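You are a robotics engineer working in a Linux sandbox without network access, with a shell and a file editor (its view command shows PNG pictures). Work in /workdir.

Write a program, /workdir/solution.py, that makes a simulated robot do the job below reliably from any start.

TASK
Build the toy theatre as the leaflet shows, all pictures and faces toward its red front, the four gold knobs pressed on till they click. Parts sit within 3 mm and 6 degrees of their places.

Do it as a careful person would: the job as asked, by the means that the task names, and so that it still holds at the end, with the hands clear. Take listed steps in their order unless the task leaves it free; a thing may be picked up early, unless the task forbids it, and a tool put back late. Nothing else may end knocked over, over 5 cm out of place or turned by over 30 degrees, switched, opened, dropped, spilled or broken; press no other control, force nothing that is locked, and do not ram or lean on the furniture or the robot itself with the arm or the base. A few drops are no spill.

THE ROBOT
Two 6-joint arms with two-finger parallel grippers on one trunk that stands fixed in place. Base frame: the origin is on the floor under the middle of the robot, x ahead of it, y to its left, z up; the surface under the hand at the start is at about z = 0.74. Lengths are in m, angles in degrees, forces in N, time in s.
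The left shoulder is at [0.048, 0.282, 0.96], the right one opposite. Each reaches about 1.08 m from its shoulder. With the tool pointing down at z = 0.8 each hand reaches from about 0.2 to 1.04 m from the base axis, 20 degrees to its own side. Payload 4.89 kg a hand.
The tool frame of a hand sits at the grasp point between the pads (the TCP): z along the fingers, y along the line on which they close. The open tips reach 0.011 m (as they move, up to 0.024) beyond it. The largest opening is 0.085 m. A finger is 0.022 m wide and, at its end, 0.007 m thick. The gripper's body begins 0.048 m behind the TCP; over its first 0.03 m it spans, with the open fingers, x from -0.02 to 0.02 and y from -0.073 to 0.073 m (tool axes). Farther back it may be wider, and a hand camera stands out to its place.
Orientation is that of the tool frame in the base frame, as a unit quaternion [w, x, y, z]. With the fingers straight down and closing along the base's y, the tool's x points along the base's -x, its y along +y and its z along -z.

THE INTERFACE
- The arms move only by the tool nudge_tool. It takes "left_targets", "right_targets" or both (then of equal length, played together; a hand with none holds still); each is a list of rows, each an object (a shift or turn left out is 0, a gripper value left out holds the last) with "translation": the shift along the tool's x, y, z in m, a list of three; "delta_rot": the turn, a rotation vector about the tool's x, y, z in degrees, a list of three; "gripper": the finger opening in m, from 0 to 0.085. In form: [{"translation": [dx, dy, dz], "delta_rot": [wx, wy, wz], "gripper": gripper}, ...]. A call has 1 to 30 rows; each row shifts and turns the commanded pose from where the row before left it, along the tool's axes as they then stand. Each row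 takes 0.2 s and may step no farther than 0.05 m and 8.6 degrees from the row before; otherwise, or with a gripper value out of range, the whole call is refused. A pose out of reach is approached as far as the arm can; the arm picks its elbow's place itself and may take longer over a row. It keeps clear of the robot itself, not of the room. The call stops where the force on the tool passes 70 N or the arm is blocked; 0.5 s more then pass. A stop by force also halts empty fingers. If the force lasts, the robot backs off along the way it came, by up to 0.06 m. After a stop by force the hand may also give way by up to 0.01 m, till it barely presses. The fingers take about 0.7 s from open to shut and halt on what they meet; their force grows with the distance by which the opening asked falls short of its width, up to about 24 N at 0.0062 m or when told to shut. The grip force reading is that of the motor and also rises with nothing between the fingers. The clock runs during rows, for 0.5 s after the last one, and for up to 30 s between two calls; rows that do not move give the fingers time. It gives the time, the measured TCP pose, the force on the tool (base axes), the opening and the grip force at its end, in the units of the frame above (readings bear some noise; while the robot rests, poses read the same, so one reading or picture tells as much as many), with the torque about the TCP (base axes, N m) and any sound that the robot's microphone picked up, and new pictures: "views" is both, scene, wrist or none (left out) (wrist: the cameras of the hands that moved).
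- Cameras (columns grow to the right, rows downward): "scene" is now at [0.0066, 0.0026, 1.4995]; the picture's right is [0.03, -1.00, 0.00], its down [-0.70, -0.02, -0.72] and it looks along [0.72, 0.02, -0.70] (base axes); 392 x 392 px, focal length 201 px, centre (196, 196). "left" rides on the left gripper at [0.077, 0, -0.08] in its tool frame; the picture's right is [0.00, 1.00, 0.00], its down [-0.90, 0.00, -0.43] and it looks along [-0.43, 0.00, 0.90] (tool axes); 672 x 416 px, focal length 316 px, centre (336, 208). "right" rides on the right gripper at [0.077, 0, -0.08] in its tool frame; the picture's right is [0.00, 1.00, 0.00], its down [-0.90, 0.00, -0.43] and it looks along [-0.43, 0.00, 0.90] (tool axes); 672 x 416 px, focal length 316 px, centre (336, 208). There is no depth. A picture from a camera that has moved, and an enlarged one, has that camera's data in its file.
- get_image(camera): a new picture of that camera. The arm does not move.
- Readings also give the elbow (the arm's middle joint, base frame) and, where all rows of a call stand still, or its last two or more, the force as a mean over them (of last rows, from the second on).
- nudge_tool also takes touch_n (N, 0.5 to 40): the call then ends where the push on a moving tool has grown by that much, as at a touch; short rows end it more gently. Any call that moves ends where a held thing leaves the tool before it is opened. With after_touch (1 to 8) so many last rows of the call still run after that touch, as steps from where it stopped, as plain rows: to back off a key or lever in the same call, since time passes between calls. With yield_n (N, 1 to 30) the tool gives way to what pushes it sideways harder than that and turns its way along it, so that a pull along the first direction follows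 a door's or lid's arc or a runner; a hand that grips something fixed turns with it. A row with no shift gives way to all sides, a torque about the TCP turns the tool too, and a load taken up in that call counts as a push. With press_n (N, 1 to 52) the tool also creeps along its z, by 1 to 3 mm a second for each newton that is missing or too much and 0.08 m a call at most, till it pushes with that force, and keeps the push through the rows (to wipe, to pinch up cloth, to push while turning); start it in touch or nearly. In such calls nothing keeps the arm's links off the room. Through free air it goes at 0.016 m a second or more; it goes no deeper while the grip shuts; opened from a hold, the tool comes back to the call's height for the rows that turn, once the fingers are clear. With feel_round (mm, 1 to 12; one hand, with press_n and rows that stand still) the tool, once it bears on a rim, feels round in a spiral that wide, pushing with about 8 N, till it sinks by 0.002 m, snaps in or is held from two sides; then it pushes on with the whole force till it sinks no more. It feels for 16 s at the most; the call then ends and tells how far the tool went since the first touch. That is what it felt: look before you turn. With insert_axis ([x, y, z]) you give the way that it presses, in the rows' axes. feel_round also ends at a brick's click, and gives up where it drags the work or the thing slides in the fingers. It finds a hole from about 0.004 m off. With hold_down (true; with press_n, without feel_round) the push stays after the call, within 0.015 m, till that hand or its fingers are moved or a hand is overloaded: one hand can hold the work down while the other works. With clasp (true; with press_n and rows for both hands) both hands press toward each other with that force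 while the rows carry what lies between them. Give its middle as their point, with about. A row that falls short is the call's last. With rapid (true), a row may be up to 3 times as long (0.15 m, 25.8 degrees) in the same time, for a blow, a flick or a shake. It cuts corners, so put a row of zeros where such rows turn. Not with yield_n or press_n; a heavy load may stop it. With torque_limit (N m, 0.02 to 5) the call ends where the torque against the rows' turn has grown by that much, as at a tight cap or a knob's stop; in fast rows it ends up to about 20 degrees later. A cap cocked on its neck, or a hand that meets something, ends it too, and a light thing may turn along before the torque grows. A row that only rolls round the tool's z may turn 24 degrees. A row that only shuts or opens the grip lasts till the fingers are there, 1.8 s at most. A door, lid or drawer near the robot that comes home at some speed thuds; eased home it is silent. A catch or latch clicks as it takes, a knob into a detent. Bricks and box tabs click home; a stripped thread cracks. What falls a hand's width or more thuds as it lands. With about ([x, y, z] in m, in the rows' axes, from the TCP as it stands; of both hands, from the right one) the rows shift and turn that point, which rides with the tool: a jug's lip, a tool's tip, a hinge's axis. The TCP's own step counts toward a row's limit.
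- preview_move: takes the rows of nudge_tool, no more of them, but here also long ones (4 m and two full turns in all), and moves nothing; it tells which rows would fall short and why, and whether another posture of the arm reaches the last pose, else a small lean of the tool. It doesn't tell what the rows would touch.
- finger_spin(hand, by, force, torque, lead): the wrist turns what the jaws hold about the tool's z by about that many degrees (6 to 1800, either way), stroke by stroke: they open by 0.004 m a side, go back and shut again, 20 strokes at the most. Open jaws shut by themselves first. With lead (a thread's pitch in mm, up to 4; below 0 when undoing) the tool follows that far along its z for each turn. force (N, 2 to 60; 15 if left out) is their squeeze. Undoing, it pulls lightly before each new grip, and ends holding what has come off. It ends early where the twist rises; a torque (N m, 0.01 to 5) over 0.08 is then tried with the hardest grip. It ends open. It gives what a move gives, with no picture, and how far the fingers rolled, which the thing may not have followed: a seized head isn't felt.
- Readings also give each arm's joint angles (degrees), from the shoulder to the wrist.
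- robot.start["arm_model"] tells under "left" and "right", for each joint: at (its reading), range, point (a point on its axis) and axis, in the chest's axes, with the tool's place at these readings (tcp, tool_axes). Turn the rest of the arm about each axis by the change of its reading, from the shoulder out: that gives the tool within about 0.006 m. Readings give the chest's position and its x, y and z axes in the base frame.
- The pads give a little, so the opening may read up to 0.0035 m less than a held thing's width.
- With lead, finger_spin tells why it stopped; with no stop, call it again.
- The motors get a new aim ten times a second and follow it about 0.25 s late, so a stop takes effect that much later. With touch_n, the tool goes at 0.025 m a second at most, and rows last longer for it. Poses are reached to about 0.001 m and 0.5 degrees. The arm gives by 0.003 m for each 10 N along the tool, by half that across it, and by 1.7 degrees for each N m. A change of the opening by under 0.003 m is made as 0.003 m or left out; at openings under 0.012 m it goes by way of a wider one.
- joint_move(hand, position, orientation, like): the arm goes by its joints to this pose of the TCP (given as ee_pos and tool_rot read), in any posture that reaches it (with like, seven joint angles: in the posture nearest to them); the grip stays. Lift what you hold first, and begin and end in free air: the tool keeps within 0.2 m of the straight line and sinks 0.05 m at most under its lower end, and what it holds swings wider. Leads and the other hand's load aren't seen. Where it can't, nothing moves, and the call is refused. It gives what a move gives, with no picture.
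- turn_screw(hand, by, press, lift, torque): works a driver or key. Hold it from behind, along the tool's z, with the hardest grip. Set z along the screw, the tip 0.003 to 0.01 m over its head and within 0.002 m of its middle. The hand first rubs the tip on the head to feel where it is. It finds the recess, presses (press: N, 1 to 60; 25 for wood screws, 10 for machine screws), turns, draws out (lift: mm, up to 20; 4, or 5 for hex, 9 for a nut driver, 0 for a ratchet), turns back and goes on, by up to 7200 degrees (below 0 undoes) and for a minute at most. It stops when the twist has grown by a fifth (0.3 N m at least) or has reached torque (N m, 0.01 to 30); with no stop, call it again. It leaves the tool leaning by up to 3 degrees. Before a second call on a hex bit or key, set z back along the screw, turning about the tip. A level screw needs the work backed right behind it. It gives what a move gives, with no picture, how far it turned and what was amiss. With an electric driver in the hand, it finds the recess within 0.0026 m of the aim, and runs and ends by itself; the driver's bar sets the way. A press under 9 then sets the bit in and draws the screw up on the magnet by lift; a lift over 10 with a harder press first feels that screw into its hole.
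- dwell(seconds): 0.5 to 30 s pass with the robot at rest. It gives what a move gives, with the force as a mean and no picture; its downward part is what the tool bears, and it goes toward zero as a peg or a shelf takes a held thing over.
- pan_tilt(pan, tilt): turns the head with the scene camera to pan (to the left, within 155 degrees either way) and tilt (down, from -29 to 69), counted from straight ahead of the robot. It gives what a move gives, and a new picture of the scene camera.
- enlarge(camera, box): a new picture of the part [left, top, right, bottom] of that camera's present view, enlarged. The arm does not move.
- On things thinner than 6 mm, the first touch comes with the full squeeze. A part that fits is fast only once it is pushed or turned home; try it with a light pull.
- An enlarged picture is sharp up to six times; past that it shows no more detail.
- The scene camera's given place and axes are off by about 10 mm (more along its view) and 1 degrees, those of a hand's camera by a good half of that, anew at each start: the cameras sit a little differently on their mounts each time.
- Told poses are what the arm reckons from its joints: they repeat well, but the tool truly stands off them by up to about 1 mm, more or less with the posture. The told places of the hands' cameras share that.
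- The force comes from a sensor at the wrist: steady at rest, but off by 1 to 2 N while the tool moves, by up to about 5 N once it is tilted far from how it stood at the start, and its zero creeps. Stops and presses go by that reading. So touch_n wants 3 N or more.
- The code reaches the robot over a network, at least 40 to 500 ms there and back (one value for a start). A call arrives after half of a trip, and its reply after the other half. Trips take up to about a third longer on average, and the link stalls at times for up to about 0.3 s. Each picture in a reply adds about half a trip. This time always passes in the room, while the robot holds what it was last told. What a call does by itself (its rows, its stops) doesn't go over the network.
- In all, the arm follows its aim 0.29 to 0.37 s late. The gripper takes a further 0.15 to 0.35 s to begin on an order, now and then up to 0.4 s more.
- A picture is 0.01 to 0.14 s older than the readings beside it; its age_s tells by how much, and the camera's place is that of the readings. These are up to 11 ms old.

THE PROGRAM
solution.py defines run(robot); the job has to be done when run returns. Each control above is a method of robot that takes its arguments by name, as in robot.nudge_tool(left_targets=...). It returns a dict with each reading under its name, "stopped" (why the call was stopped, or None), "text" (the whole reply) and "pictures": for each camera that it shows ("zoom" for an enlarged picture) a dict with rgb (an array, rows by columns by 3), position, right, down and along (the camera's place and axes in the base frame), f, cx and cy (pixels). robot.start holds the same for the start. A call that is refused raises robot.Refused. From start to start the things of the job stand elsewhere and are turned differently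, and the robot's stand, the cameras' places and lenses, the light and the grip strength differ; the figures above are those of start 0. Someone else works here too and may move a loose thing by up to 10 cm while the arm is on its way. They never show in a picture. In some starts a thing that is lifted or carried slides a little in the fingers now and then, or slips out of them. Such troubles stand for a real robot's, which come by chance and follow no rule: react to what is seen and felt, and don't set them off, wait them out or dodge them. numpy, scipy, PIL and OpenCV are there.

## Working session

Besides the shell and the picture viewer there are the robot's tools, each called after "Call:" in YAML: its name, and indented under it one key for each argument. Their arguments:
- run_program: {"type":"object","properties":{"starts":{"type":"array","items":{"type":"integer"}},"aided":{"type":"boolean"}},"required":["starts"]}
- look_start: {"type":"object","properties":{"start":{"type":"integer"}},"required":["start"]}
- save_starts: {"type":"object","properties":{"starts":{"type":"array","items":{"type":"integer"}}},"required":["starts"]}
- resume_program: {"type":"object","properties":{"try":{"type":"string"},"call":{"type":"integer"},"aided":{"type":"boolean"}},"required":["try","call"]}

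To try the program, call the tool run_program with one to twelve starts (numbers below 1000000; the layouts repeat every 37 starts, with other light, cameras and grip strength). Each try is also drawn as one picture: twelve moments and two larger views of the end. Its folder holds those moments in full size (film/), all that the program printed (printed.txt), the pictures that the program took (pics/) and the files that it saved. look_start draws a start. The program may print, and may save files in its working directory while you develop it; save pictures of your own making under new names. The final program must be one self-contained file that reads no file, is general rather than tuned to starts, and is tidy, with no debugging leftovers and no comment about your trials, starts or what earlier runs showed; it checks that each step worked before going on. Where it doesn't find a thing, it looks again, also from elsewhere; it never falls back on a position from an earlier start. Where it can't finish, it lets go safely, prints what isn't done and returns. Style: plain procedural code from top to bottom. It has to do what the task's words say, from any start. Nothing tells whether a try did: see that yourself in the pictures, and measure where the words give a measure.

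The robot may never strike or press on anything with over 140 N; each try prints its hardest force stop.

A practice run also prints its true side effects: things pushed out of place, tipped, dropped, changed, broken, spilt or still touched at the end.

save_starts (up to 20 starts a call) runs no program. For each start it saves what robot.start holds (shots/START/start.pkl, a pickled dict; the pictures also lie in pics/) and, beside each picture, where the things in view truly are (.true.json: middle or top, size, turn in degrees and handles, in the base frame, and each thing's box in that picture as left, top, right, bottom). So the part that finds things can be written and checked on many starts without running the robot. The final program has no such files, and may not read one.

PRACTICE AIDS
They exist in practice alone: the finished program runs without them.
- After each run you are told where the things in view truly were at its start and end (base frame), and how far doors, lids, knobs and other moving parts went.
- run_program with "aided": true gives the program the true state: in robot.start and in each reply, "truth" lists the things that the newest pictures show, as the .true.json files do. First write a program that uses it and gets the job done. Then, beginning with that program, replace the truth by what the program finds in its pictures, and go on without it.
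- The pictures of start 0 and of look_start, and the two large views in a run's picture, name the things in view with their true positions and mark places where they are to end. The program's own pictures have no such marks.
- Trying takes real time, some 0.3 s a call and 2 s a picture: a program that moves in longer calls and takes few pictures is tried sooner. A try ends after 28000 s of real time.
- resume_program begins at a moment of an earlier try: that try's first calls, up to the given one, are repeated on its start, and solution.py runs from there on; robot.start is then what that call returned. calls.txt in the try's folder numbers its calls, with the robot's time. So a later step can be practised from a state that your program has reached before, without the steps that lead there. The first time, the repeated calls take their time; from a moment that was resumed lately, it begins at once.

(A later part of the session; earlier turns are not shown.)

Call:
run_program:
  starts: [0,1,9,13]

```text
start 0: the program ran to its end; ended at 610 s after 428 calls; force stops 0; side effects: th bar is still touched; picture: runs/014_start0/film.png
truly, at the start (base frame, m): theatre stage middle [0.707, 0.018, 0.758], turned -96.0 degrees; toadstool flat middle [0.638, 0.339, 0.774], turned -96.0 degrees; hill flat middle [0.702, 0.332, 0.773], turned -96.0 degrees; fir tree flat middle [0.775, 0.375, 0.801], turned -96.0 degrees; apple tree flat middle [0.764, 0.275, 0.8], turned -96.0 degrees; castle backdrop middle [0.844, 0.317, 0.808], turned -96.0 degrees; curtain flat middle [0.786, -0.221, 0.812], turned -81.0 degrees; curtain flat middle [0.801, -0.32, 0.812], turned -81.0 degrees; peg doll middle [0.628, -0.38, 0.767], turned -161.0 degrees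; peg doll middle [0.634, -0.206, 0.772], turned -160.0 degrees; peg doll middle [0.87, -0.342, 0.766], turned -72.0 degrees; theatre post middle [0.7, -0.209, 0.827], turned -81.0 degrees; theatre post middle [0.707, -0.258, 0.827], turned -81.0 degrees; theatre post middle [0.715, -0.308, 0.827], turned -81.0 degrees; theatre post middle [0.723, -0.357, 0.827], turned -81.0 degrees; star gable middle [0.562, 0.0, 0.766], turned -79.0 degrees
truly, at the end (base frame, m): theatre stage middle [0.708, 0.018, 0.758], turned -96.0 degrees; toadstool flat middle [0.678, -0.037, 0.78], turned -96.0 degrees; hill flat middle [0.741, 0.015, 0.779], turned -96.0 degrees; fir tree flat middle [0.722, 0.084, 0.807], turned -95.0 degrees; apple tree flat middle [0.708, -0.048, 0.806], turned -96.0 degrees; castle backdrop middle [0.842, 0.317, 0.808], turned -96.0 degrees; curtain flat middle [0.655, 0.107, 0.818], turned -96.0 degrees; curtain flat middle [0.637, -0.057, 0.818], turned -96.0 degrees; peg doll middle [0.677, 0.062, 0.793], turned -48.0 degrees; peg doll middle [0.706, 0.023, 0.798], turned -165.0 degrees; peg doll middle [0.654, 0.006, 0.792], turned -91.0 degrees; theatre post middle [0.656, 0.14, 0.827], turned 40.0 degrees; theatre post middle [0.76, -0.103, 0.827], turned -86.0 degrees; theatre post middle [0.715, -0.308, 0.827], turned -81.0 degrees; theatre post middle [0.631, -0.089, 0.827], turned 49.0 degrees; star gable middle [0.562, 0.0, 0.766], turned -79.0 degrees
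backdrop the hand met something at the backdrop
back left post the post 1 does not sit right
 File "solution.py", line 1260, in insert
    lookout(hand, name, label)
    ~~~~~~~^^^^^^^^^^^^^^^^^^^
  File "solution.py", line 1160, in lookout
    options.append((doubt(name, label, [own, view]) * (0.8 if tool is here else 1), tool))
                    ~~~~~^^^^^^^^^^^^^^^^^^^^^^^^^^
  File "solution.py", line 1141, in doubt
    sheets = [template(view, n, pose_of(n), 90) for view in views for n in (name, "stage", *supports(label))]
                                ~~~~~~~^^^
  File "solution.py", line 195, in pose_of
    return things[name]["pose"]
           ~~~~~~^^^^^^
KeyError: None

start 1: the program ran to its end; ended at 820 s after 487 calls; force stops 0; side effects: none; picture: runs/014_start1/film.png
truly, at the start (base frame, m): theatre stage middle [0.799, 0.01, 0.758], turned 0.0 degrees; toadstool flat middle [0.7, 0.307, 0.774], turned -96.0 degrees; hill flat middle [0.765, 0.3, 0.773], turned -96.0 degrees; fir tree flat middle [0.837, 0.342, 0.801], turned -96.0 degrees; apple tree flat middle [0.826, 0.243, 0.8], turned -96.0 degrees; castle backdrop middle [0.906, 0.284, 0.808], turned -96.0 degrees; curtain flat middle [0.845, -0.276, 0.812], turned -94.0 degrees; curtain flat middle [0.837, -0.375, 0.812], turned -94.0 degrees; peg doll middle [0.827, -0.15, 0.767], turned -96.0 degrees; peg doll middle [0.679, -0.246, 0.772], turned -67.0 degrees; peg doll middle [0.728, -0.107, 0.766], turned 38.0 degrees; theatre post middle [0.763, -0.245, 0.827], turned -94.0 degrees; theatre post middle [0.76, -0.295, 0.827], turned -94.0 degrees; theatre post middle [0.756, -0.344, 0.827], turned -94.0 degrees; theatre post middle [0.752, -0.394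, 0.827], turned -94.0 degrees; star gable middle [0.585, -0.017, 0.766], turned -94.0 degrees
truly, at the end (base frame, m): theatre stage middle [0.799, 0.01, 0.758], turned 0.0 degrees; toadstool flat middle [0.857, -0.013, 0.78], turned 0.0 degrees; hill flat middle [0.799, 0.044, 0.779], turned 1.0 degrees; fir tree flat middle [0.734, 0.016, 0.807], turned 1.0 degrees; apple tree flat middle [0.865, 0.018, 0.806], turned 0.0 degrees; castle backdrop middle [0.903, 0.285, 0.808], turned -96.0 degrees; curtain flat middle [0.717, -0.056, 0.818], turned 0.0 degrees; curtain flat middle [0.883, -0.048, 0.818], turned 0.0 degrees; peg doll middle [0.76, -0.025, 0.793], turned -81.0 degrees; peg doll middle [0.795, 0.008, 0.798], turned -114.0 degrees; peg doll middle [0.818, -0.041, 0.792], turned 52.0 degrees; theatre post middle [0.683, 0.074, 0.827], turned 169.0 degrees; theatre post middle [0.914, 0.076, 0.827], turned -4.0 degrees; theatre post middle [0.685, -0.056, 0.827], turned -145.0 degrees; theatre post middle [0.915, -0.054, 0.827], turned -105.0 degrees; star gable middle [0.798, 0.075, 0.917], turned -180.0 degrees
backdrop the hand met something at the backdrop
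gable the gable is not where it was
back right knob stopped in row 10 (left hand): the held thing left the tool; the commanded pose is now the measured one

start 9: the program ran to its end; ended at 641 s after 390 calls; force stops 0; side effects: th bar is still touched; picture: runs/014_start9/film.png
truly, at the start (base frame, m): theatre stage middle [0.569, 0.022, 0.758], turned -111.0 degrees; toadstool flat middle [0.426, 0.37, 0.774], turned -107.0 degrees; hill flat middle [0.488, 0.352, 0.773], turned -107.0 degrees; fir tree flat middle [0.567, 0.38, 0.801], turned -107.0 degrees; apple tree flat middle [0.538, 0.284, 0.8], turned -107.0 degrees; castle backdrop middle [0.624, 0.311, 0.808], turned -107.0 degrees; curtain flat middle [0.565, -0.236, 0.812], turned -69.0 degrees; curtain flat middle [0.601, -0.329, 0.812], turned -69.0 degrees; peg doll middle [0.783, -0.297, 0.767], turned 19.0 degrees; peg doll middle [0.414, -0.005, 0.772], turned 166.0 degrees; peg doll middle [0.335, -0.266, 0.766], turned 75.0 degrees; theatre post middle [0.479, -0.242, 0.827], turned -69.0 degrees; theatre post middle [0.497, -0.289, 0.827], turned -69.0 degrees; theatre post middle [0.515, -0.336, 0.827], turned -69.0 degrees; theatre post middle [0.533, -0.382, 0.827], turned -69.0 degrees; star gable middle [0.351, 0.015, 0.766], turned -96.0 degrees
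truly, at the end (base frame, m): theatre stage middle [0.569, 0.022, 0.758], turned -111.0 degrees; toadstool flat middle [0.526, -0.024, 0.78], turned -111.0 degrees; hill flat middle [0.6, 0.009, 0.779], turned -111.0 degrees; fir tree flat middle [0.599, 0.081, 0.807], turned -111.0 degrees; apple tree flat middle [0.55, -0.042, 0.806], turned -111.0 degrees; castle backdrop middle [0.623, 0.311, 0.808], turned -107.0 degrees; curtain flat middle [0.54, 0.121, 0.818], turned -111.0 degrees; curtain flat middle [0.482, -0.034, 0.818], turned -111.0 degrees; peg doll middle [0.551, 0.071, 0.793], turned 104.0 degrees; peg doll middle [0.569, 0.026, 0.798], turned -170.0 degrees; peg doll middle [0.514, 0.023, 0.792], turned 80.0 degrees; theatre post middle [0.589, -0.109, 0.827], turned -70.0 degrees; theatre post middle [0.549, 0.152, 0.827], turned 34.0 degrees; theatre post middle [0.468, -0.063, 0.827], turned 35.0 degrees; theatre post middle [0.532, -0.385, 0.827], turned -68.0 degrees; star gable middle [0.351, 0.015, 0.766], turned -96.0 degrees
backdrop the hand met something at the backdrop
back left post the post 1 does not sit right
 File "solution.py", line 1260, in insert
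    lookout(hand, name, label)
    ~~~~~~~^^^^^^^^^^^^^^^^^^^
  File "solution.py", line 1160, in lookout
    options.append((doubt(name, label, [own, view]) * (0.8 if tool is here else 1), tool))
                    ~~~~~^^^^^^^^^^^^^^^^^^^^^^^^^^
  File "solution.py", line 1141, in doubt
    sheets = [template(view, n, pose_of(n), 90) for view in views for n in (name, "stage", *supports(label))]
                                ~~~~~~~^^^
  File "solution.py", line 195, in pose_of
    return things[name]["pose"]
           ~~~~~~^^^^^^
KeyError: None

start 13: the program ran to its end; ended at 1105 s after 625 calls; force stops 0; side effects: none; picture: runs/014_start13/film.png
truly, at the start (base frame, m): theatre stage middle [0.787, -0.027, 0.758], turned 4.0 degrees; toadstool flat middle [0.678, 0.251, 0.774], turned -84.0 degrees; hill flat middle [0.743, 0.258, 0.773], turned -84.0 degrees; fir tree flat middle [0.805, 0.315, 0.801], turned -84.0 degrees; apple tree flat middle [0.815, 0.216, 0.8], turned -84.0 degrees; castle backdrop middle [0.884, 0.273, 0.808], turned -84.0 degrees; curtain flat middle [0.844, -0.216, 0.812], turned -77.0 degrees; curtain flat middle [0.867, -0.313, 0.812], turned -77.0 degrees; peg doll middle [0.583, -0.29, 0.767], turned 75.0 degrees; peg doll middle [0.736, -0.47, 0.772], turned -121.0 degrees; peg doll middle [0.686, -0.493, 0.766], turned -11.0 degrees; theatre post middle [0.757, -0.211, 0.827], turned -77.0 degrees; theatre post middle [0.769, -0.26, 0.827], turned -77.0 degrees; theatre post middle [0.78, -0.308, 0.827], turned -77.0 degrees; theatre post middle [0.792, -0.357, 0.827], turned -77.0 degrees; star gable middle [0.601, -0.033, 0.766], turned -89.0 degrees
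truly, at the end (base frame, m): theatre stage middle [0.787, -0.027, 0.758], turned 4.0 degrees; hill flat middle [0.785, 0.007, 0.779], turned 4.0 degrees; fir tree flat middle [0.72, -0.025, 0.807], turned 5.0 degrees; apple tree flat middle [0.852, -0.016, 0.806], turned 4.0 degrees; castle backdrop middle [0.783, 0.033, 0.814], turned 4.0 degrees; curtain flat middle [0.873, -0.084, 0.818], turned 4.0 degrees; peg doll middle [0.749, -0.065, 0.793], turned 90.0 degrees; theatre post middle [0.898, 0.045, 0.827], turned -1.0 degrees; theatre post middle [0.906, -0.085, 0.827], turned -78.0 degrees; theatre post middle [0.677, -0.1, 0.827], turned -31.0 degrees; theatre post middle [0.668, 0.03, 0.827], turned -74.0 degrees; star gable middle [0.791, -0.092, 0.917], turned 4.0 degrees; back bar middle [0.782, 0.038, 0.896], turned -176.0 degrees; post knob middle [0.898, 0.045, 0.913], turned 8.0 degrees; post knob middle [0.629, 0.254, 0.75], turned 9.0 degrees; post knob middle [0.906, -0.084, 0.913], turned -66.0 degrees
gable the gable does not sit right
back left knob the knob 1 does not sit right
front left knob the fingers missed the knob 4
front right knob the knob 4 does not sit right
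```

```bash
cd /workdir; cut -c1-150 runs/014_start13/log.txt
```

```text
[36 75] == green doll
[36 75]  plan green doll right lean 12 worth 0.96
[39 91]   look 0.91 [0.4, -1.2, 0.0] [0.0, 0.0, 0.0]
[42 99]   grip 23.7 [-0.2, 0.0, 0.9]
[48 110]   meas 0.70 off [1.7, -0.9, 25.6] [-1.0, -3.0, 0.0] chg [-0.0, -0.4, 0.6] [0.8, -3.0, -0.4] stage [-0.6, -0.1, -0.0]
[51 113]   meas 0.70 off [-0.6, 0.7, 13.5] [0.2, -0.2, 0.0] chg [-0.4, 0.3, 0.6] [0.2, -0.0, -0.1] stage [0.4, 0.1, -0.0]
[53 120]    stop: stopped in row 14 (right hand): the forc [] [0.8121, -0.0787, 0.7932] [-0.4, -0.5, 1.2]
[55 120]   meas 0.69 off [0.0, -0.4, 1.4] [0.2, 0.2, -0.0] chg [0.2, -0.5, -0.3] [-0.1, 0.2, 0.2] stage [0.1, -0.3, 0.1]
[59 125]   meas 0.86 off [-0.0, -0.4, 0.0] [0.8, 0.8, -0.0] chg [0.2, 0.2, 0.0] [0.1, 0.8, -0.2] stage [0.4, 0.0, -0.0]
[59 125] == wizard
[59 125]  plan wizard right lean 0 worth 0.99
[62 133]   look 0.90 [-0.6, -2.0, 0.0] [0.0, 0.0, 0.0]
[65 141]   grip 23.7 [-0.4, -0.3, 0.3]
[71 152]   meas 0.70 off [-1.0, -1.9, 18.9] [-0.5, -0.4, -0.0] chg [1.6, -1.4, -6.6] [-0.1, -0.6, 0.1] stage [-0.1, 0.1, -0.0]
[74 155]   meas 0.67 off [-0.0, 0.3, 13.3] [-1.5, -1.7, 0.0] chg [-0.0, 0.5, 0.5] [0.2, -2.3, 0.3] stage [0.1, 0.2, 0.0]
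[78 162]   meas 0.70 off [0.0, -0.2, -0.7] [1.2, 1.0, -0.0] chg [0.4, -0.2, -1.7] [0.1, 1.7, -0.1] stage [0.1, -0.3, 0.0]
[82 167]   meas 0.84 off [-0.1, -0.2, -0.8] [-0.0, -0.3, 0.0] chg [-0.5, -0.2, -0.8] [0.0, -1.8, 0.6] stage [-0.4, 0.2, 0.0]
[82 167] == queen
[82 167]  plan queen right lean 12 worth 0.96
[85 175]   look 0.94 [0.0, -1.0, 0.0] [0.0, 0.0, 0.0]
[88 183]   grip 22.8 [-0.4, -0.1, -0.2]
[94 192]   meas 0.60 off [-0.7, 0.3, 25.7] [-0.0, 0.4, -0.0] chg [-0.7, 0.0, 0.1] [-0.1, 0.5, 0.1] stage [0.2, -0.2, 0.0]
[98 196]   meas 0.66 off [1.5, -0.1, 13.3] [0.6, -4.0, -0.0] chg [0.9, -0.7, -0.3] [-0.5, -4.4, 0.2] stage [-0.1, -0.2, -0.0]
[102 203]   meas 0.59 off [0.5, -0.2, 1.3] [0.0, -1.5, -0.0] chg [-0.3, 0.3, 0.7] [-0.2, -1.5, -0.3] stage [-0.2, 0.0, -0.0]
[106 208]   meas 0.79 off [0.3, -0.2, -0.1] [-0.6, -1.1, -0.0] chg [0.1, -0.1, -0.1] [-0.5, 0.5, 0.9] stage [0.2, 0.0, 0.0]
[106 208] == hill
[106 208]  plan hill left lean 0 worth 0.50
[110 220]   look 0.88 [0.5, -1.2, 0.0] [-1.5, 0.0, -0.0]
[114 228]   grip 4.1 [0.8, 0.5, 0.3]
[121 243]   meas 0.46 off [-3.4, 0.8, 30.0] [-0.6, 1.9, 0.0] chg [-2.3, 1.3, 0.4] [-0.6, 1.7, -0.0] stage [0.3, 0.2, -0.1]
[126 248]   meas 0.67 off [-3.6, 0.5, 9.8] [0.1, 3.2, -0.3] chg [-4.3, 0.8, -11.8] [-0.0, 3.7, -0.3] stage [-0.2, 0.0, 0.0]
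[133 256]   meas 0.89 off [-2.6, 0.4, 17.0] [-0.9, 4.7, 0.0] chg [-3.0, 0.3, 0.2] [-0.8, 4.4, -0.1] stage [0.1, -0.1, 0.0]
[136 258]   meas 0.87 off [-0.4, 0.4, 17.2] [0.2, -0.1, 0.1] chg [-0.2, 0.0, 0.1] [0.1, 0.0, 0.0] stage [0.5, 0.1, -0.0]
[137 262]    stop: stopped in row 10 (left hand): the force [] [0.8177, 0.0056, 0.8336] [0.5, 0.1, 1.5]
[139 262]   meas 0.89 off [-0.7, 0.4, 12.7] [0.1, -0.1, 0.1] chg [-0.6, 0.1, -0.4] [-0.1, 0.0, 0.1] stage [-0.2, -0.1, 0.0]
[143 266]   meas 0.87 off [-0.1, 0.4, 17.5] [0.2, -0.1, -0.0] chg [-0.4, 0.3, 0.1] [0.1, -0.0, -0.1] stage [0.1, 0.1, 0.0]
[144 270]    stop: stopped in row 11 (left hand): the force [] [0.8185, 0.0054, 0.8336] [-0.2, 0.1, 1.0]
[146 270]   meas 0.89 off [0.5, 0.7, 12.7] [0.7, -0.1, 0.2] chg [0.9, 0.1, -0.1] [0.4, 0.1, 0.3] stage [0.0, -0.2, -0.0]
[150 275]   meas 0.86 off [1.3, 0.3, 17.4] [-0.1, 0.2, 0.3] chg [-0.1, 0.2, 0.1] [-0.3, 0.2, 0.1] stage [0.1, 0.1, 0.0]
[151 279]    stop: stopped in row 10 (left hand): the force [] [0.8196, 0.0054, 0.8336] [0.6, 0.5, 1.3]
[153 279]   meas 0.87 off [1.5, 0.2, 12.6] [0.0, 0.1, 0.3] chg [0.0, -0.0, -0.2] [0.1, -0.1, -0.0] stage [-0.1, -0.2, -0.0]
[158 284]   meas 0.89 off [-0.4, 0.9, 17.6] [-0.6, 0.1, 0.3] chg [0.0, -0.5, 0.1] [-0.6, 0.1, 0.1] stage [-0.0, -0.0, 0.0]
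[160 289]    stop: stopped in row 10 (left hand): the force [] [0.8175, 0.0052, 0.8335] [0.1, 0.4, 1.2]
[162 289]   meas 0.88 off [-0.1, 0.4, 12.8] [-0.1, 0.0, -0.1] chg [0.3, 0.1, 0.2] [0.1, -0.0, 0.1] stage [0.0, 0.1, -0.0]
[167 294]   meas 0.85 off [-1.6, -0.1, 16.3] [0.0, 0.3, 0.0] chg [-0.2, -0.0, -0.4] [0.0, 0.1, 0.1] stage [0.0, -0.1, 0.0]
[170 301]    stop: stopped in row 10 (left hand): the force [] [0.8169, 0.005, 0.8334] [0.4, 0.2, 0.5]
[172 301]   meas 0.86 off [-1.2, 0.3, 12.6] [-0.1, 0.2, 0.0] chg [-0.4, 0.2, 0.2] [-0.1, -0.1, -0.1] stage [-0.3, 0.2, 0.0]
[177 306]   meas 0.86 off [0.3, -0.5, 17.1] [0.0, 0.3, -0.0] chg [-0.1, 0.4, -0.4] [0.1, 0.1, -0.1] stage [0.4, -0.1, 0.0]
[178 310]    stop: stopped in row 11 (left hand): the force [] [0.8188, 0.0038, 0.8336] [0.0, 0.4, 1.3]
[180 310]   meas 0.86 off [0.1, -0.2, 12.2] [0.4, 0.1, -0.1] chg [-0.4, 0.1, -0.1] [0.4, -0.1, 0.0] stage [-0.2, -0.1, -0.0]
[186 317]   meas 0.86 off [0.4, -0.2, 17.7] [-0.5, -0.2, 0.0] chg [-0.1, -0.4, 0.1] [-0.3, 0.1, 0.2] stage [0.2, 0.1, -0.0]
[188 322]    stop: stopped in row 10 (left hand): the force [] [0.8197, 0.0057, 0.8334] [0.0, 0.4, 0.3]
[190 322]   meas 0.87 off [1.8, 1.4, 12.4] [0.4, 0.0, -0.2] chg [1.0, 0.1, 0.2] [0.3, -0.3, -0.2] stage [-0.1, -0.1, 0.0]
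[195 328]   meas 0.88 off [-1.2, -0.2, 17.1] [0.2, 0.3, -0.0] chg [-0.7, 0.1, -0.2] [-0.0, 0.2, 0.0] stage [0.2, -0.1, 0.0]
[197 333]    stop: stopped in row 11 (left hand): the force [] [0.8177, 0.003, 0.8338] [-0.3, 0.8, 1.2]
[199 333]   meas 0.75 off [0.4, -3.7, 14.0] [-0.6, 0.4, 0.4] chg [1.3, -2.4, 1.5] [-1.0, 0.2, 0.4] stage [-0.3, 0.2, -0.0]
[203 337]   meas 0.73 off [0.7, -0.7, 17.1] [0.4, -0.2, 0.3] chg [0.1, 0.1, 0.2] [0.2, -0.2, -0.0] stage [0.1, 0.1, 0.0]
[206 343]    stop: stopped in row 9 (left hand): the force  [] [0.8178, 0.0051, 0.8334] [-0.6, 0.5, 1.4]
[208 343]   meas 0.87 off [0.0, 1.5, 12.2] [0.6, -0.3, -0.5] chg [-1.2, 2.1, -1.4] [0.7, 0.1, -0.3] stage [-0.0, -0.2, -0.0]
[212 347]   meas 0.88 off [-0.9, 0.4, 17.4] [-0.2, -0.2, 0.1] chg [0.4, 0.1, -0.0] [-0.3, 0.1, -0.0] stage [0.0, 0.3, -0.0]
[216 354]   meas 0.73 off [-0.8, 2.6, -0.4] [0.2, -0.3, -0.1] chg [0.1, 0.1, -0.2] [0.4, -0.1, 0.0] stage [0.0, -0.1, 0.1]
[220 359]   meas 0.87 off [-0.4, -0.4, 0.8] [-0.3, 0.0, 0.1] chg [0.4, -3.0, 0.8] [-0.5, 0.3, 0.1] stage [-0.0, 0.1, -0.0]
[220 359] == toadstool
[220 359]  plan toadstool left lean 12 worth 0.40
[223 366]   look 0.92 [-0.1, -0.1, 0.1] [0.1, -0.1, -0.1]
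[226 372]   grip 4.1 [-1.0, 0.6, 0.6]
[233 384]   meas 0.89 off [0.9, 0.4, 28.6] [-0.3, 0.3, -0.3] chg [0.3, 0.0, -0.5] [-0.1, 0.3, -0.5] stage [0.1, -0.1, 0.0]
[236 387]   meas 0.89 off [-0.4, 0.2, 17.3] [-0.2, 0.4, -0.3] chg [-0.8, -0.3, -0.3] [-0.4, 0.2, 0.0] stage [-0.2, -0.0, -0.0]
[242 396]   meas 0.90 off [0.4, -0.0, -0.2] [-0.1, -0.2, 0.5] chg [0.5, 0.1, 0.0] [-0.4, -0.1, 0.3] stage [0.3, -0.0, 0.1]
[246 402]   meas 0.87 off [0.3, -1.1, -0.6] [-2.4, 0.3, 0.6] chg [-0.5, -0.9, -0.6] [-2.3, 0.6, 0.1] stage [-0.4, 0.1, -0.0]
[246 402] == apple tree
[246 402]  plan apple tree left lean 12 worth 0.94
[249 408]   look 0.91 [0.2, 0.2, 0.0] [3.1, 0.1, -0.1]
[252 415]   grip 4.1 [-0.1, 0.6, 1.2]
[258 425]   meas 0.82 off [0.1, -1.0, 30.3] [-0.6, 0.3, -0.1] chg [-0.5, -0.4, 0.0] [-0.2, 0.3, -0.2] stage [0.0, 0.0, -0.1]
[261 428]   meas 0.82 off [-0.5, -0.3, 17.0] [-0.1, 0.2, 0.1] chg [-0.1, -0.0, 0.3] [0.0, -0.1, 0.2] stage [0.0, -0.1, 0.0]
[264 434]   meas 0.81 off [0.1, -0.3, 0.5] [-0.2, -0.1, 0.2] chg [0.3, -0.3, -0.5] [-0.1, -0.2, 0.1] stage [0.2, -0.1, 0.0]
[268 439]   meas 0.83 off [0.1, -0.1, 0.4] [0.2, -0.3, 0.0] chg [-0.2, 0.4, 0.4] [0.4, -0.2, -0.1] stage [-0.3, 0.1, 0.0]
[268 439] == fir
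[268 439]  plan fir left lean 0 worth 0.97
[271 446]   look 0.87 [1.0, -0.2, 0.0] [2.6, 0.0, -0.0]
[274 454]   grip 4.1 [-0.9, 0.5, 1.1]
[280 463]   meas 0.79 off [-1.9, 0.2, 25.1] [0.1, 0.1, -0.7] chg [-1.8, 1.1, -4.2] [0.4, 0.2, -0.6] stage [-0.1, 0.3, 0.1]
[284 467]   meas 0.75 off [-0.4, 0.1, 16.3] [0.3, 0.5, -0.2] chg [0.1, -0.0, -0.4] [0.1, 0.4, -0.1] stage [-0.1, -0.2, 0.0]
[290 477]   meas 0.66 off [-0.2, -0.4, 0.6] [-0.1, -0.3, -0.4] chg [0.2, -0.4, 0.9] [-0.1, -0.3, -0.6] stage [0.1, -0.0, -0.0]
[294 482]   meas 0.72 off [-0.3, -0.6, 0.6] [0.0, 0.0, -0.5] chg [1.4, -0.2, 0.6] [0.2, 0.4, -0.1] stage [1.5, -0.1, -0.0]
[294 482] == left curtain
[294 482]  plan curtain 1 right lean 0 worth 0.97
[297 492]   look 0.85 [-0.6, 0.0, -0.1] [-2.8, 0.1, 0.0]
[301 500]   grip 4.1 [1.6, 0.3, -0.1]
[308 513]   meas 0.88 off [0.9, 0.1, 29.9] [0.1, -0.2, -0.1] chg [-0.6, 0.1, 0.4] [0.2, -0.1, 0.1] stage [-1.4, -0.1, 0.0]
[311 516]   meas 0.84 off [0.3, 0.3, 16.9] [0.4, 0.0, -0.1] chg [-0.3, -0.0, 0.2] [0.4, 0.2, -0.0] stage [0.0, -0.0, -0.1]
[315 523]   meas 0.87 off [0.4, 0.3, 0.6] [0.4, -0.0, -0.0] chg [0.7, 0.4, 0.1] [-0.0, -0.1, 0.1] stage [0.1, 0.2, 0.0]
[319 528]   meas 0.91 off [0.4, 0.1, -0.1] [1.3, 0.0, 0.1] chg [-0.1, -0.5, -0.1] [0.9, 0.1, 0.2] stage [-0.1, -0.3, 0.0]
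[319 528] == right curtain
[319 528]  plan curtain 2 right lean 12 worth 0.94
[322 536]   look 0.84 [-0.2, -0.5, 0.0] [-2.9, 0.1, 0.3]
[325 542]   grip 4.1 [-0.3, 1.0, 0.8]
[332 557]   meas 0.90 off [-1.4, 1.2, 28.7] [0.2, 0.6, -0.2] chg [-0.9, 0.8, 0.4] [0.3, 0.2, 0.0] stage [-0.2, 0.2, -0.1]
[335 560]   meas 0.89 off [-0.5, 0.1, 16.6] [0.2, 0.1, 0.1] chg [0.0, 0.5, -0.3] [0.2, 0.1, -0.3] stage [-0.0, -0.0, 0.0]
[338 566]   meas 0.90 off [-0.4, 0.2, 0.8] [0.2, 0.1, -0.3] chg [-0.3, -0.2, 0.7] [-0.1, -0.2, -0.3] stage [-0.1, 0.0, 0.0]
[342 571]   meas 0.93 off [-0.3, -0.3, -0.1] [-0.2, 0.1, -0.3] chg [-0.0, -0.5, -0.1] [-0.4, 0.1, -0.0] stage [-0.1, 0.1, -0.1]
[342 571] == backdrop
[342 571]  plan backdrop left lean 0 worth 0.97
[345 577]   look 0.91 [0.4, 0.4, 0.0] [3.6, -0.1, -0.1]
[348 584]   grip 4.1 [-1.6, 0.0, 1.1]
[355 598]   meas 0.87 off [-0.6, 0.2, 26.3] [-0.2, 0.2, 0.2] chg [-0.3, -0.2, -2.5] [-0.1, 0.2, 0.0] stage [0.7, -0.3, -0.1]
[359 602]   meas 0.84 off [-0.3, 0.3, 17.2] [-0.1, 0.3, 0.2] chg [-0.4, 0.1, -0.0] [0.0, 0.0, 0.0] stage [-0.1, -0.1, 0.1]
[362 608]   meas 0.89 off [-0.3, 0.0, 0.6] [-0.1, 0.1, 0.2] chg [0.4, 0.1, -0.2] [0.0, -0.1, 0.0] stage [0.1, 0.1, -0.0]
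[366 613]   meas 0.86 off [-0.6, 0.7, 1.0] [3.5, -0.1, 0.0] chg [-0.6, 0.7, 1.0] [3.6, -0.1, -0.0] stage [-0.1, 0.1, 0.1]
[366 613] == back left post
[366 613]  plan post 4 right lean 12 worth 0.80
[369 623]   look 0.96 [0.2, -0.5, -0.1] [0.2, -0.1, 0.0]
[373 632]   grip 14.0 [0.1, -1.2, 2.9]
[381 653]   meas 0.79 off [-1.6, 0.2, 29.1] [0.0, 0.1, 0.0] chg [0.1, -0.9, -0.3] [-0.3, -0.3, -0.1] stage [-0.2, -0.1, -0.0]
[384 656]   meas 0.79 off [0.3, 0.4, 17.5] [0.1, 0.1, 0.0] chg [-0.6, -0.2, 0.0] [-0.1, 0.1, 0.1] stage [-0.2, 0.2, 0.0]
[387 661]   meas 0.79 off [-0.4, 0.9, -1.2] [0.2, 0.4, 0.0] chg [-0.2, -0.6, 0.3] [-0.2, 0.2, 0.2] stage [0.0, -0.2, 0.1]
[391 667]   meas 0.82 off [-0.5, 0.7, -6.0] [0.3, 0.2, 0.0] chg [0.3, -0.1, -6.0] [0.2, 0.1, 0.3] stage [0.3, 0.3, 0.2]
[391 667] == back right post
[391 667]  plan post 1 right lean 24 worth 0.76
[394 674]   look 0.96 [0.1, -1.0, -0.0] [0.1, -0.1, -0.1]
[397 681]   grip 14.0 [0.0, 1.1, 0.8]
[403 692]   meas 0.74 off [-1.3, 1.7, 28.2] [0.1, 0.5, -0.0] chg [-1.1, 0.2, -0.3] [0.1, 0.3, -0.3] stage [-0.6, -0.3, -0.2]
[406 695]   meas 0.74 off [-0.4, 0.9, 17.5] [0.0, -0.1, 0.0] chg [-0.1, 0.3, 0.8] [0.1, -0.0, 0.7] stage [0.1, -1.1, 0.1]
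[409 701]    stop: stopped in row 9 (right hand): the force [] [0.8927, 0.0407, 0.9118] [0.2, -0.4, -0.1]
[411 701]   meas 0.74 off [-0.5, -1.7, 14.2] [0.0, -0.0, 0.0] chg [0.1, -0.0, -0.3] [-0.0, 0.0, -0.2] stage [-0.0, 1.2, -0.0]
[416 706]   meas 0.75 off [-0.4, 0.3, 16.8] [-0.0, -0.0, -0.0] chg [0.2, 0.0, 0.2] [-0.0, 0.0, 0.5] stage [0.1, 0.1, -0.0]
[419 711]   meas 0.69 off [0.2, 0.8, -0.2] [0.0, -0.0, 0.0] chg [0.1, 0.2, -0.3] [0.0, 0.0, -0.1] stage [-0.1, -0.2, -0.1]
[423 717]   meas 0.84 off [0.2, 1.2, -6.1] [0.3, 0.2, -0.0] chg [-0.2, 0.3, -6.1] [0.2, 0.2, -1.2] stage [-0.1, -0.2, 0.0]
[423 717] == front left post
[423 717]  plan post 3 right lean 0 worth 0.65
[426 726]   look 0.95 [-0.2, -1.0, -0.0] [0.1, 0.0, 0.1]
[429 733]   grip 14.0 [0.1, 0.0, 0.2]
[436 747]   meas 0.90 off [-0.3, -0.6, 29.1] [-0.0, -0.0, -0.0] chg [-0.3, 0.1, 0.1] [0.0, 0.0, 0.0] stage [0.9, 0.5, -0.0]
[439 750]   meas 0.90 off [-0.4, 0.2, 17.3] [-0.1, -0.0, -0.0] chg [-0.1, -0.3, 0.1] [-0.1, -0.0, 0.1] stage [-0.2, -0.2, 0.0]
[442 756]   meas 0.87 off [-0.5, 0.3, 0.5] [-0.1, 0.1, 0.0] chg [-0.2, -0.4, -0.1] [-0.1, 0.1, -0.0] stage [0.0, -0.1, -0.0]
[446 761]   meas 0.92 off [-0.3, -0.0, -5.9] [-0.1, 0.0, -0.0] chg [0.5, -0.0, -5.8] [0.1, -0.1, 0.4] stage [0.2, 0.1, 0.0]
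[446 761] == front right post
[446 761]  plan post 2 right lean 12 worth 0.69
[449 768]   look 0.95 [-0.5, -1.0, -0.0] [0.1, 0.3, -0.1]
[452 775]   grip 14.0 [0.0, -0.2, 0.2]
[459 787]   meas 0.77 off [0.9, -0.4, 29.7] [-0.0, 0.0, 0.0] chg [-0.0, -0.6, -0.6] [-0.1, 0.1, 0.0] stage [-0.8, 0.2, -0.0]
[463 790]   meas 0.75 off [0.1, -0.5, 17.9] [-0.2, -0.1, 0.0] chg [0.2, -0.0, 0.7] [0.1, -0.2, -0.3] stage [-0.0, 0.1, -0.0]
[468 798]   meas 0.72 off [0.6, -0.2, -0.0] [-0.5, -0.3, 0.0] chg [0.3, 0.8, 0.1] [0.1, -0.3, -0.0] stage [0.3, 0.1, -0.1]
[472 804]   meas 0.85 off [0.2, -0.4, -5.7] [0.0, 0.0, 0.0] chg [0.1, -0.6, -5.7] [-0.2, 0.6, -0.2] stage [-0.2, -0.2, 0.1]
[472 804] == back bar
[472 804]  plan back bar right lean 0 worth 0.97
[475 812]   look 0.99 [-0.5, -0.1, 0.0] [0.0, 0.0, -0.1]
[478 820]   grip 22.0 [0.0, -0.1, 0.3]
[485 834]   meas 0.97 off [-0.4, 0.3, 30.2] [0.1, 0.1, -0.0] chg [0.1, -0.6, -1.5] [0.2, 0.1, -0.2] stage [-0.2, -0.1, 0.1]
[488 837]   meas 0.97 off [-0.3, 0.4, 21.6] [0.5, 0.1, -0.0] chg [0.0, 0.7, 0.4] [0.5, -0.1, -0.0] stage [0.2, 0.3, -0.1]
[493 846]   meas 0.97 off [-0.8, 0.3, 0.3] [0.1, 0.2, -0.1] chg [-0.4, -0.5, -0.1] [-0.0, 0.0, -0.0] stage [-0.2, -0.3, -0.1]
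[497 851]   meas 0.97 off [-0.2, 0.4, -6.3] [2.3, 0.1, 0.1] chg [0.7, 0.7, -6.3] [2.2, -0.1, 0.1] stage [0.5, 0.2, 0.0]
[497 851] == gable
[497 851]  plan gable right lean 0 worth 0.97
[500 859]   look 0.96 [-0.8, -0.0, 0.0] [0.0, 0.0, 0.2]
[505 868]   grip 4.1 [0.0, 0.0, 0.2]
[511 878]   meas 0.91 off [-1.3, -1.3, 32.6] [0.3, 0.1, -0.2] chg [-1.4, -0.7, -0.8] [0.5, 0.1, 0.2] stage [-0.4, -0.1, 0.2]
[514 881]   meas 0.90 off [0.5, 0.0, 21.2] [-0.2, 0.1, 0.4] chg [0.2, 0.0, 0.1] [0.1, -0.0, 0.0] stage [0.2, -0.2, -0.2]
[519 890]   meas 0.91 off [0.0, -0.3, 2.8] [0.5, 4.1, -0.4] chg [-1.1, 0.3, 0.7] [0.2, 4.0, -0.2] stage [-0.4, -0.2, 0.1]
[523 896]   meas 0.90 off [-1.0, 0.7, 3.3] [-3.6, 4.3, -0.2] chg [2.5, -0.3, 3.5] [-4.1, 0.2, 0.1] stage [0.7, -0.4, 0.1]
[523 896] !! check_seated the gable does not sit right
[525 901] == back left knob
[525 901]  plan knob 1 left lean 0 worth 0.94
[528 911]   look 0.93 [0.5, 0.1, 0.0] [0.0, 0.0, 0.0]
[531 918]   grip 17.6 [-1.0, 0.2, 0.2]
[538 932]   meas 0.88 off [0.4, 0.1, 23.3] [-2.0, 0.3, -0.0] chg [-1.0, 0.8, 0.7] [-0.6, -1.9, 0.1] stage [0.7, 0.8, -0.1]
[541 935]   meas 0.85 off [0.8, -2.0, 11.6] [-8.2, -2.3, 0.0] chg [1.8, 0.1, 0.5] [0.3, -8.4, -0.1] stage [-0.1, -0.2, -0.0]
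[546 940]   meas 0.84 off [-0.1, -0.1, 11.8] [-0.2, -0.2, 0.0] chg [-0.2, -0.3, 0.4] [0.1, -0.4, 0.1] stage [-0.1, -0.0, -0.0]
[550 945]   meas 0.91 off [-0.2, -2.4, -1.0] [0.3, 0.1, 0.0] chg [0.2, -0.3, -0.4] [-0.1, 0.5, 0.1] stage [-0.3, -0.1, 0.0]
[551 950]    stop: stopped in row 11 (left hand): the force [] [0.6686, 0.0257, 0.9283] [-0.3, 0.2, 4.5]
[552 952]    stop: stopped in row 10 (left hand): the force [] [0.6687, 0.0262, 0.9283] [-0.1, 0.0, 2.9]
[553 955]    stop: stopped in row 10 (left hand): the force [] [0.6686, 0.026, 0.9282] [-0.1, 0.3, 3.3]
[557 959]   meas 0.91 off [-0.4, -2.8, -4.2] [-1.2, -0.4, 0.0] chg [-1.0, 0.3, -4.2] [0.0, -1.1, 0.1] stage [0.2, -0.0, -0.1]
[557 959] !! check_seated the knob 1 does not sit right
[559 964] == back right knob
[559 964]  plan knob 3 left lean 12 worth 0.82
[561 972]   look 0.96 [-0.4, -1.9, 0.0] [0.0, 0.0, 0.0]
[564 980]   grip 18.1 [-0.6, 0.8, 0.3]
[570 990]   meas 0.77 off [0.1, -0.3, 22.1] [0.8, -0.5, 0.0] chg [0.2, 0.7, 0.5] [0.6, -0.4, 0.2] stage [-0.0, 0.3, -0.2]
[573 992]   meas 0.87 off [0.2, -0.1, 10.4] [0.5, 1.0, -0.0] chg [-0.1, -0.1, -0.7] [0.2, 1.2, 0.2] stage [0.0, 0.1, -0.1]
[578 999]   meas 0.83 off [0.7, 0.1, -1.1] [-0.3, -0.9, -0.0] chg [-0.1, 0.1, -0.7] [0.2, -1.0, 0.1] stage [0.0, 0.1, -0.0]
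[579 1004]    stop: stopped in row 12 (left hand): the force [] [0.8942, 0.0448, 0.9305] [-0.6, 0.2, 1.6]
[580 1006]    stop: stopped in row 10 (left hand): the force [] [0.8945, 0.0448, 0.9304] [-0.1, 0.4, 2.9]
[581 1009]    stop: stopped in row 11 (left hand): the force [] [0.8943, 0.0447, 0.9303] [-0.3, 0.8, 2.9]
[585 1013]   meas 0.85 off [0.4, 0.1, -4.5] [0.1, -1.9, 0.0] chg [-0.1, 0.6, -4.5] [0.6, -0.8, -0.5] stage [-0.1, -0.1, 0.1]
[585 1013] == front left knob
[585 1013]  plan knob 4 left lean 55 worth 0.25
[588 1028]   look 0.97 [-0.8, -1.2, 0.0] [0.0, 0.0, 0.0]
[591 1035] !! take_hold the fingers missed the knob 4
[593 1039] == front right knob
[593 1039]  plan knob 4 right lean 12 worth 0.77
[597 1053]   look 0.94 [0.8, 0.5, 0.0] [0.0, 0.0, 0.0]
[600 1060]   grip 17.6 [0.2, -0.7, -0.3]
[607 1075]   meas 0.82 off [-2.1, -2.5, 20.7] [-0.8, 4.6, 0.1] chg [0.7, -0.9, -1.2] [-4.4, 1.5, -0.3] stage [-0.3, -0.0, 0.4]
[610 1078]   meas 0.81 off [-0.7, 0.2, 10.9] [0.4, 6.1, 0.1] chg [0.3, -0.4, 0.1] [-5.1, 3.4, 0.0] stage [-0.1, -0.4, 0.1]
[616 1086]   meas 0.93 off [5.6, -0.0, -2.3] [-0.1, 0.2, 0.0] chg [2.0, 4.6, -2.4] [-0.1, -0.0, 0.2] stage [0.1, -0.1, 0.1]
[618 1093]    stop: stopped in row 10 (right hand): the forc [] [0.8981, -0.0838, 0.9285] [-0.5, -0.1, 3.1]
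[619 1096]    stop: stopped in row 11 (right hand): the forc [] [0.8973, -0.0838, 0.9283] [-0.5, 0.3, 2.6]
[623 1100]   meas 0.90 off [6.3, -0.6, -6.1] [-0.2, -1.6, 0.0] chg [-1.2, -4.0, -6.1] [1.0, -0.8, 0.5] stage [0.0, -0.2, 0.0]
[623 1100] !! check_seated the knob 4 does not sit right
[625 1105] end
```

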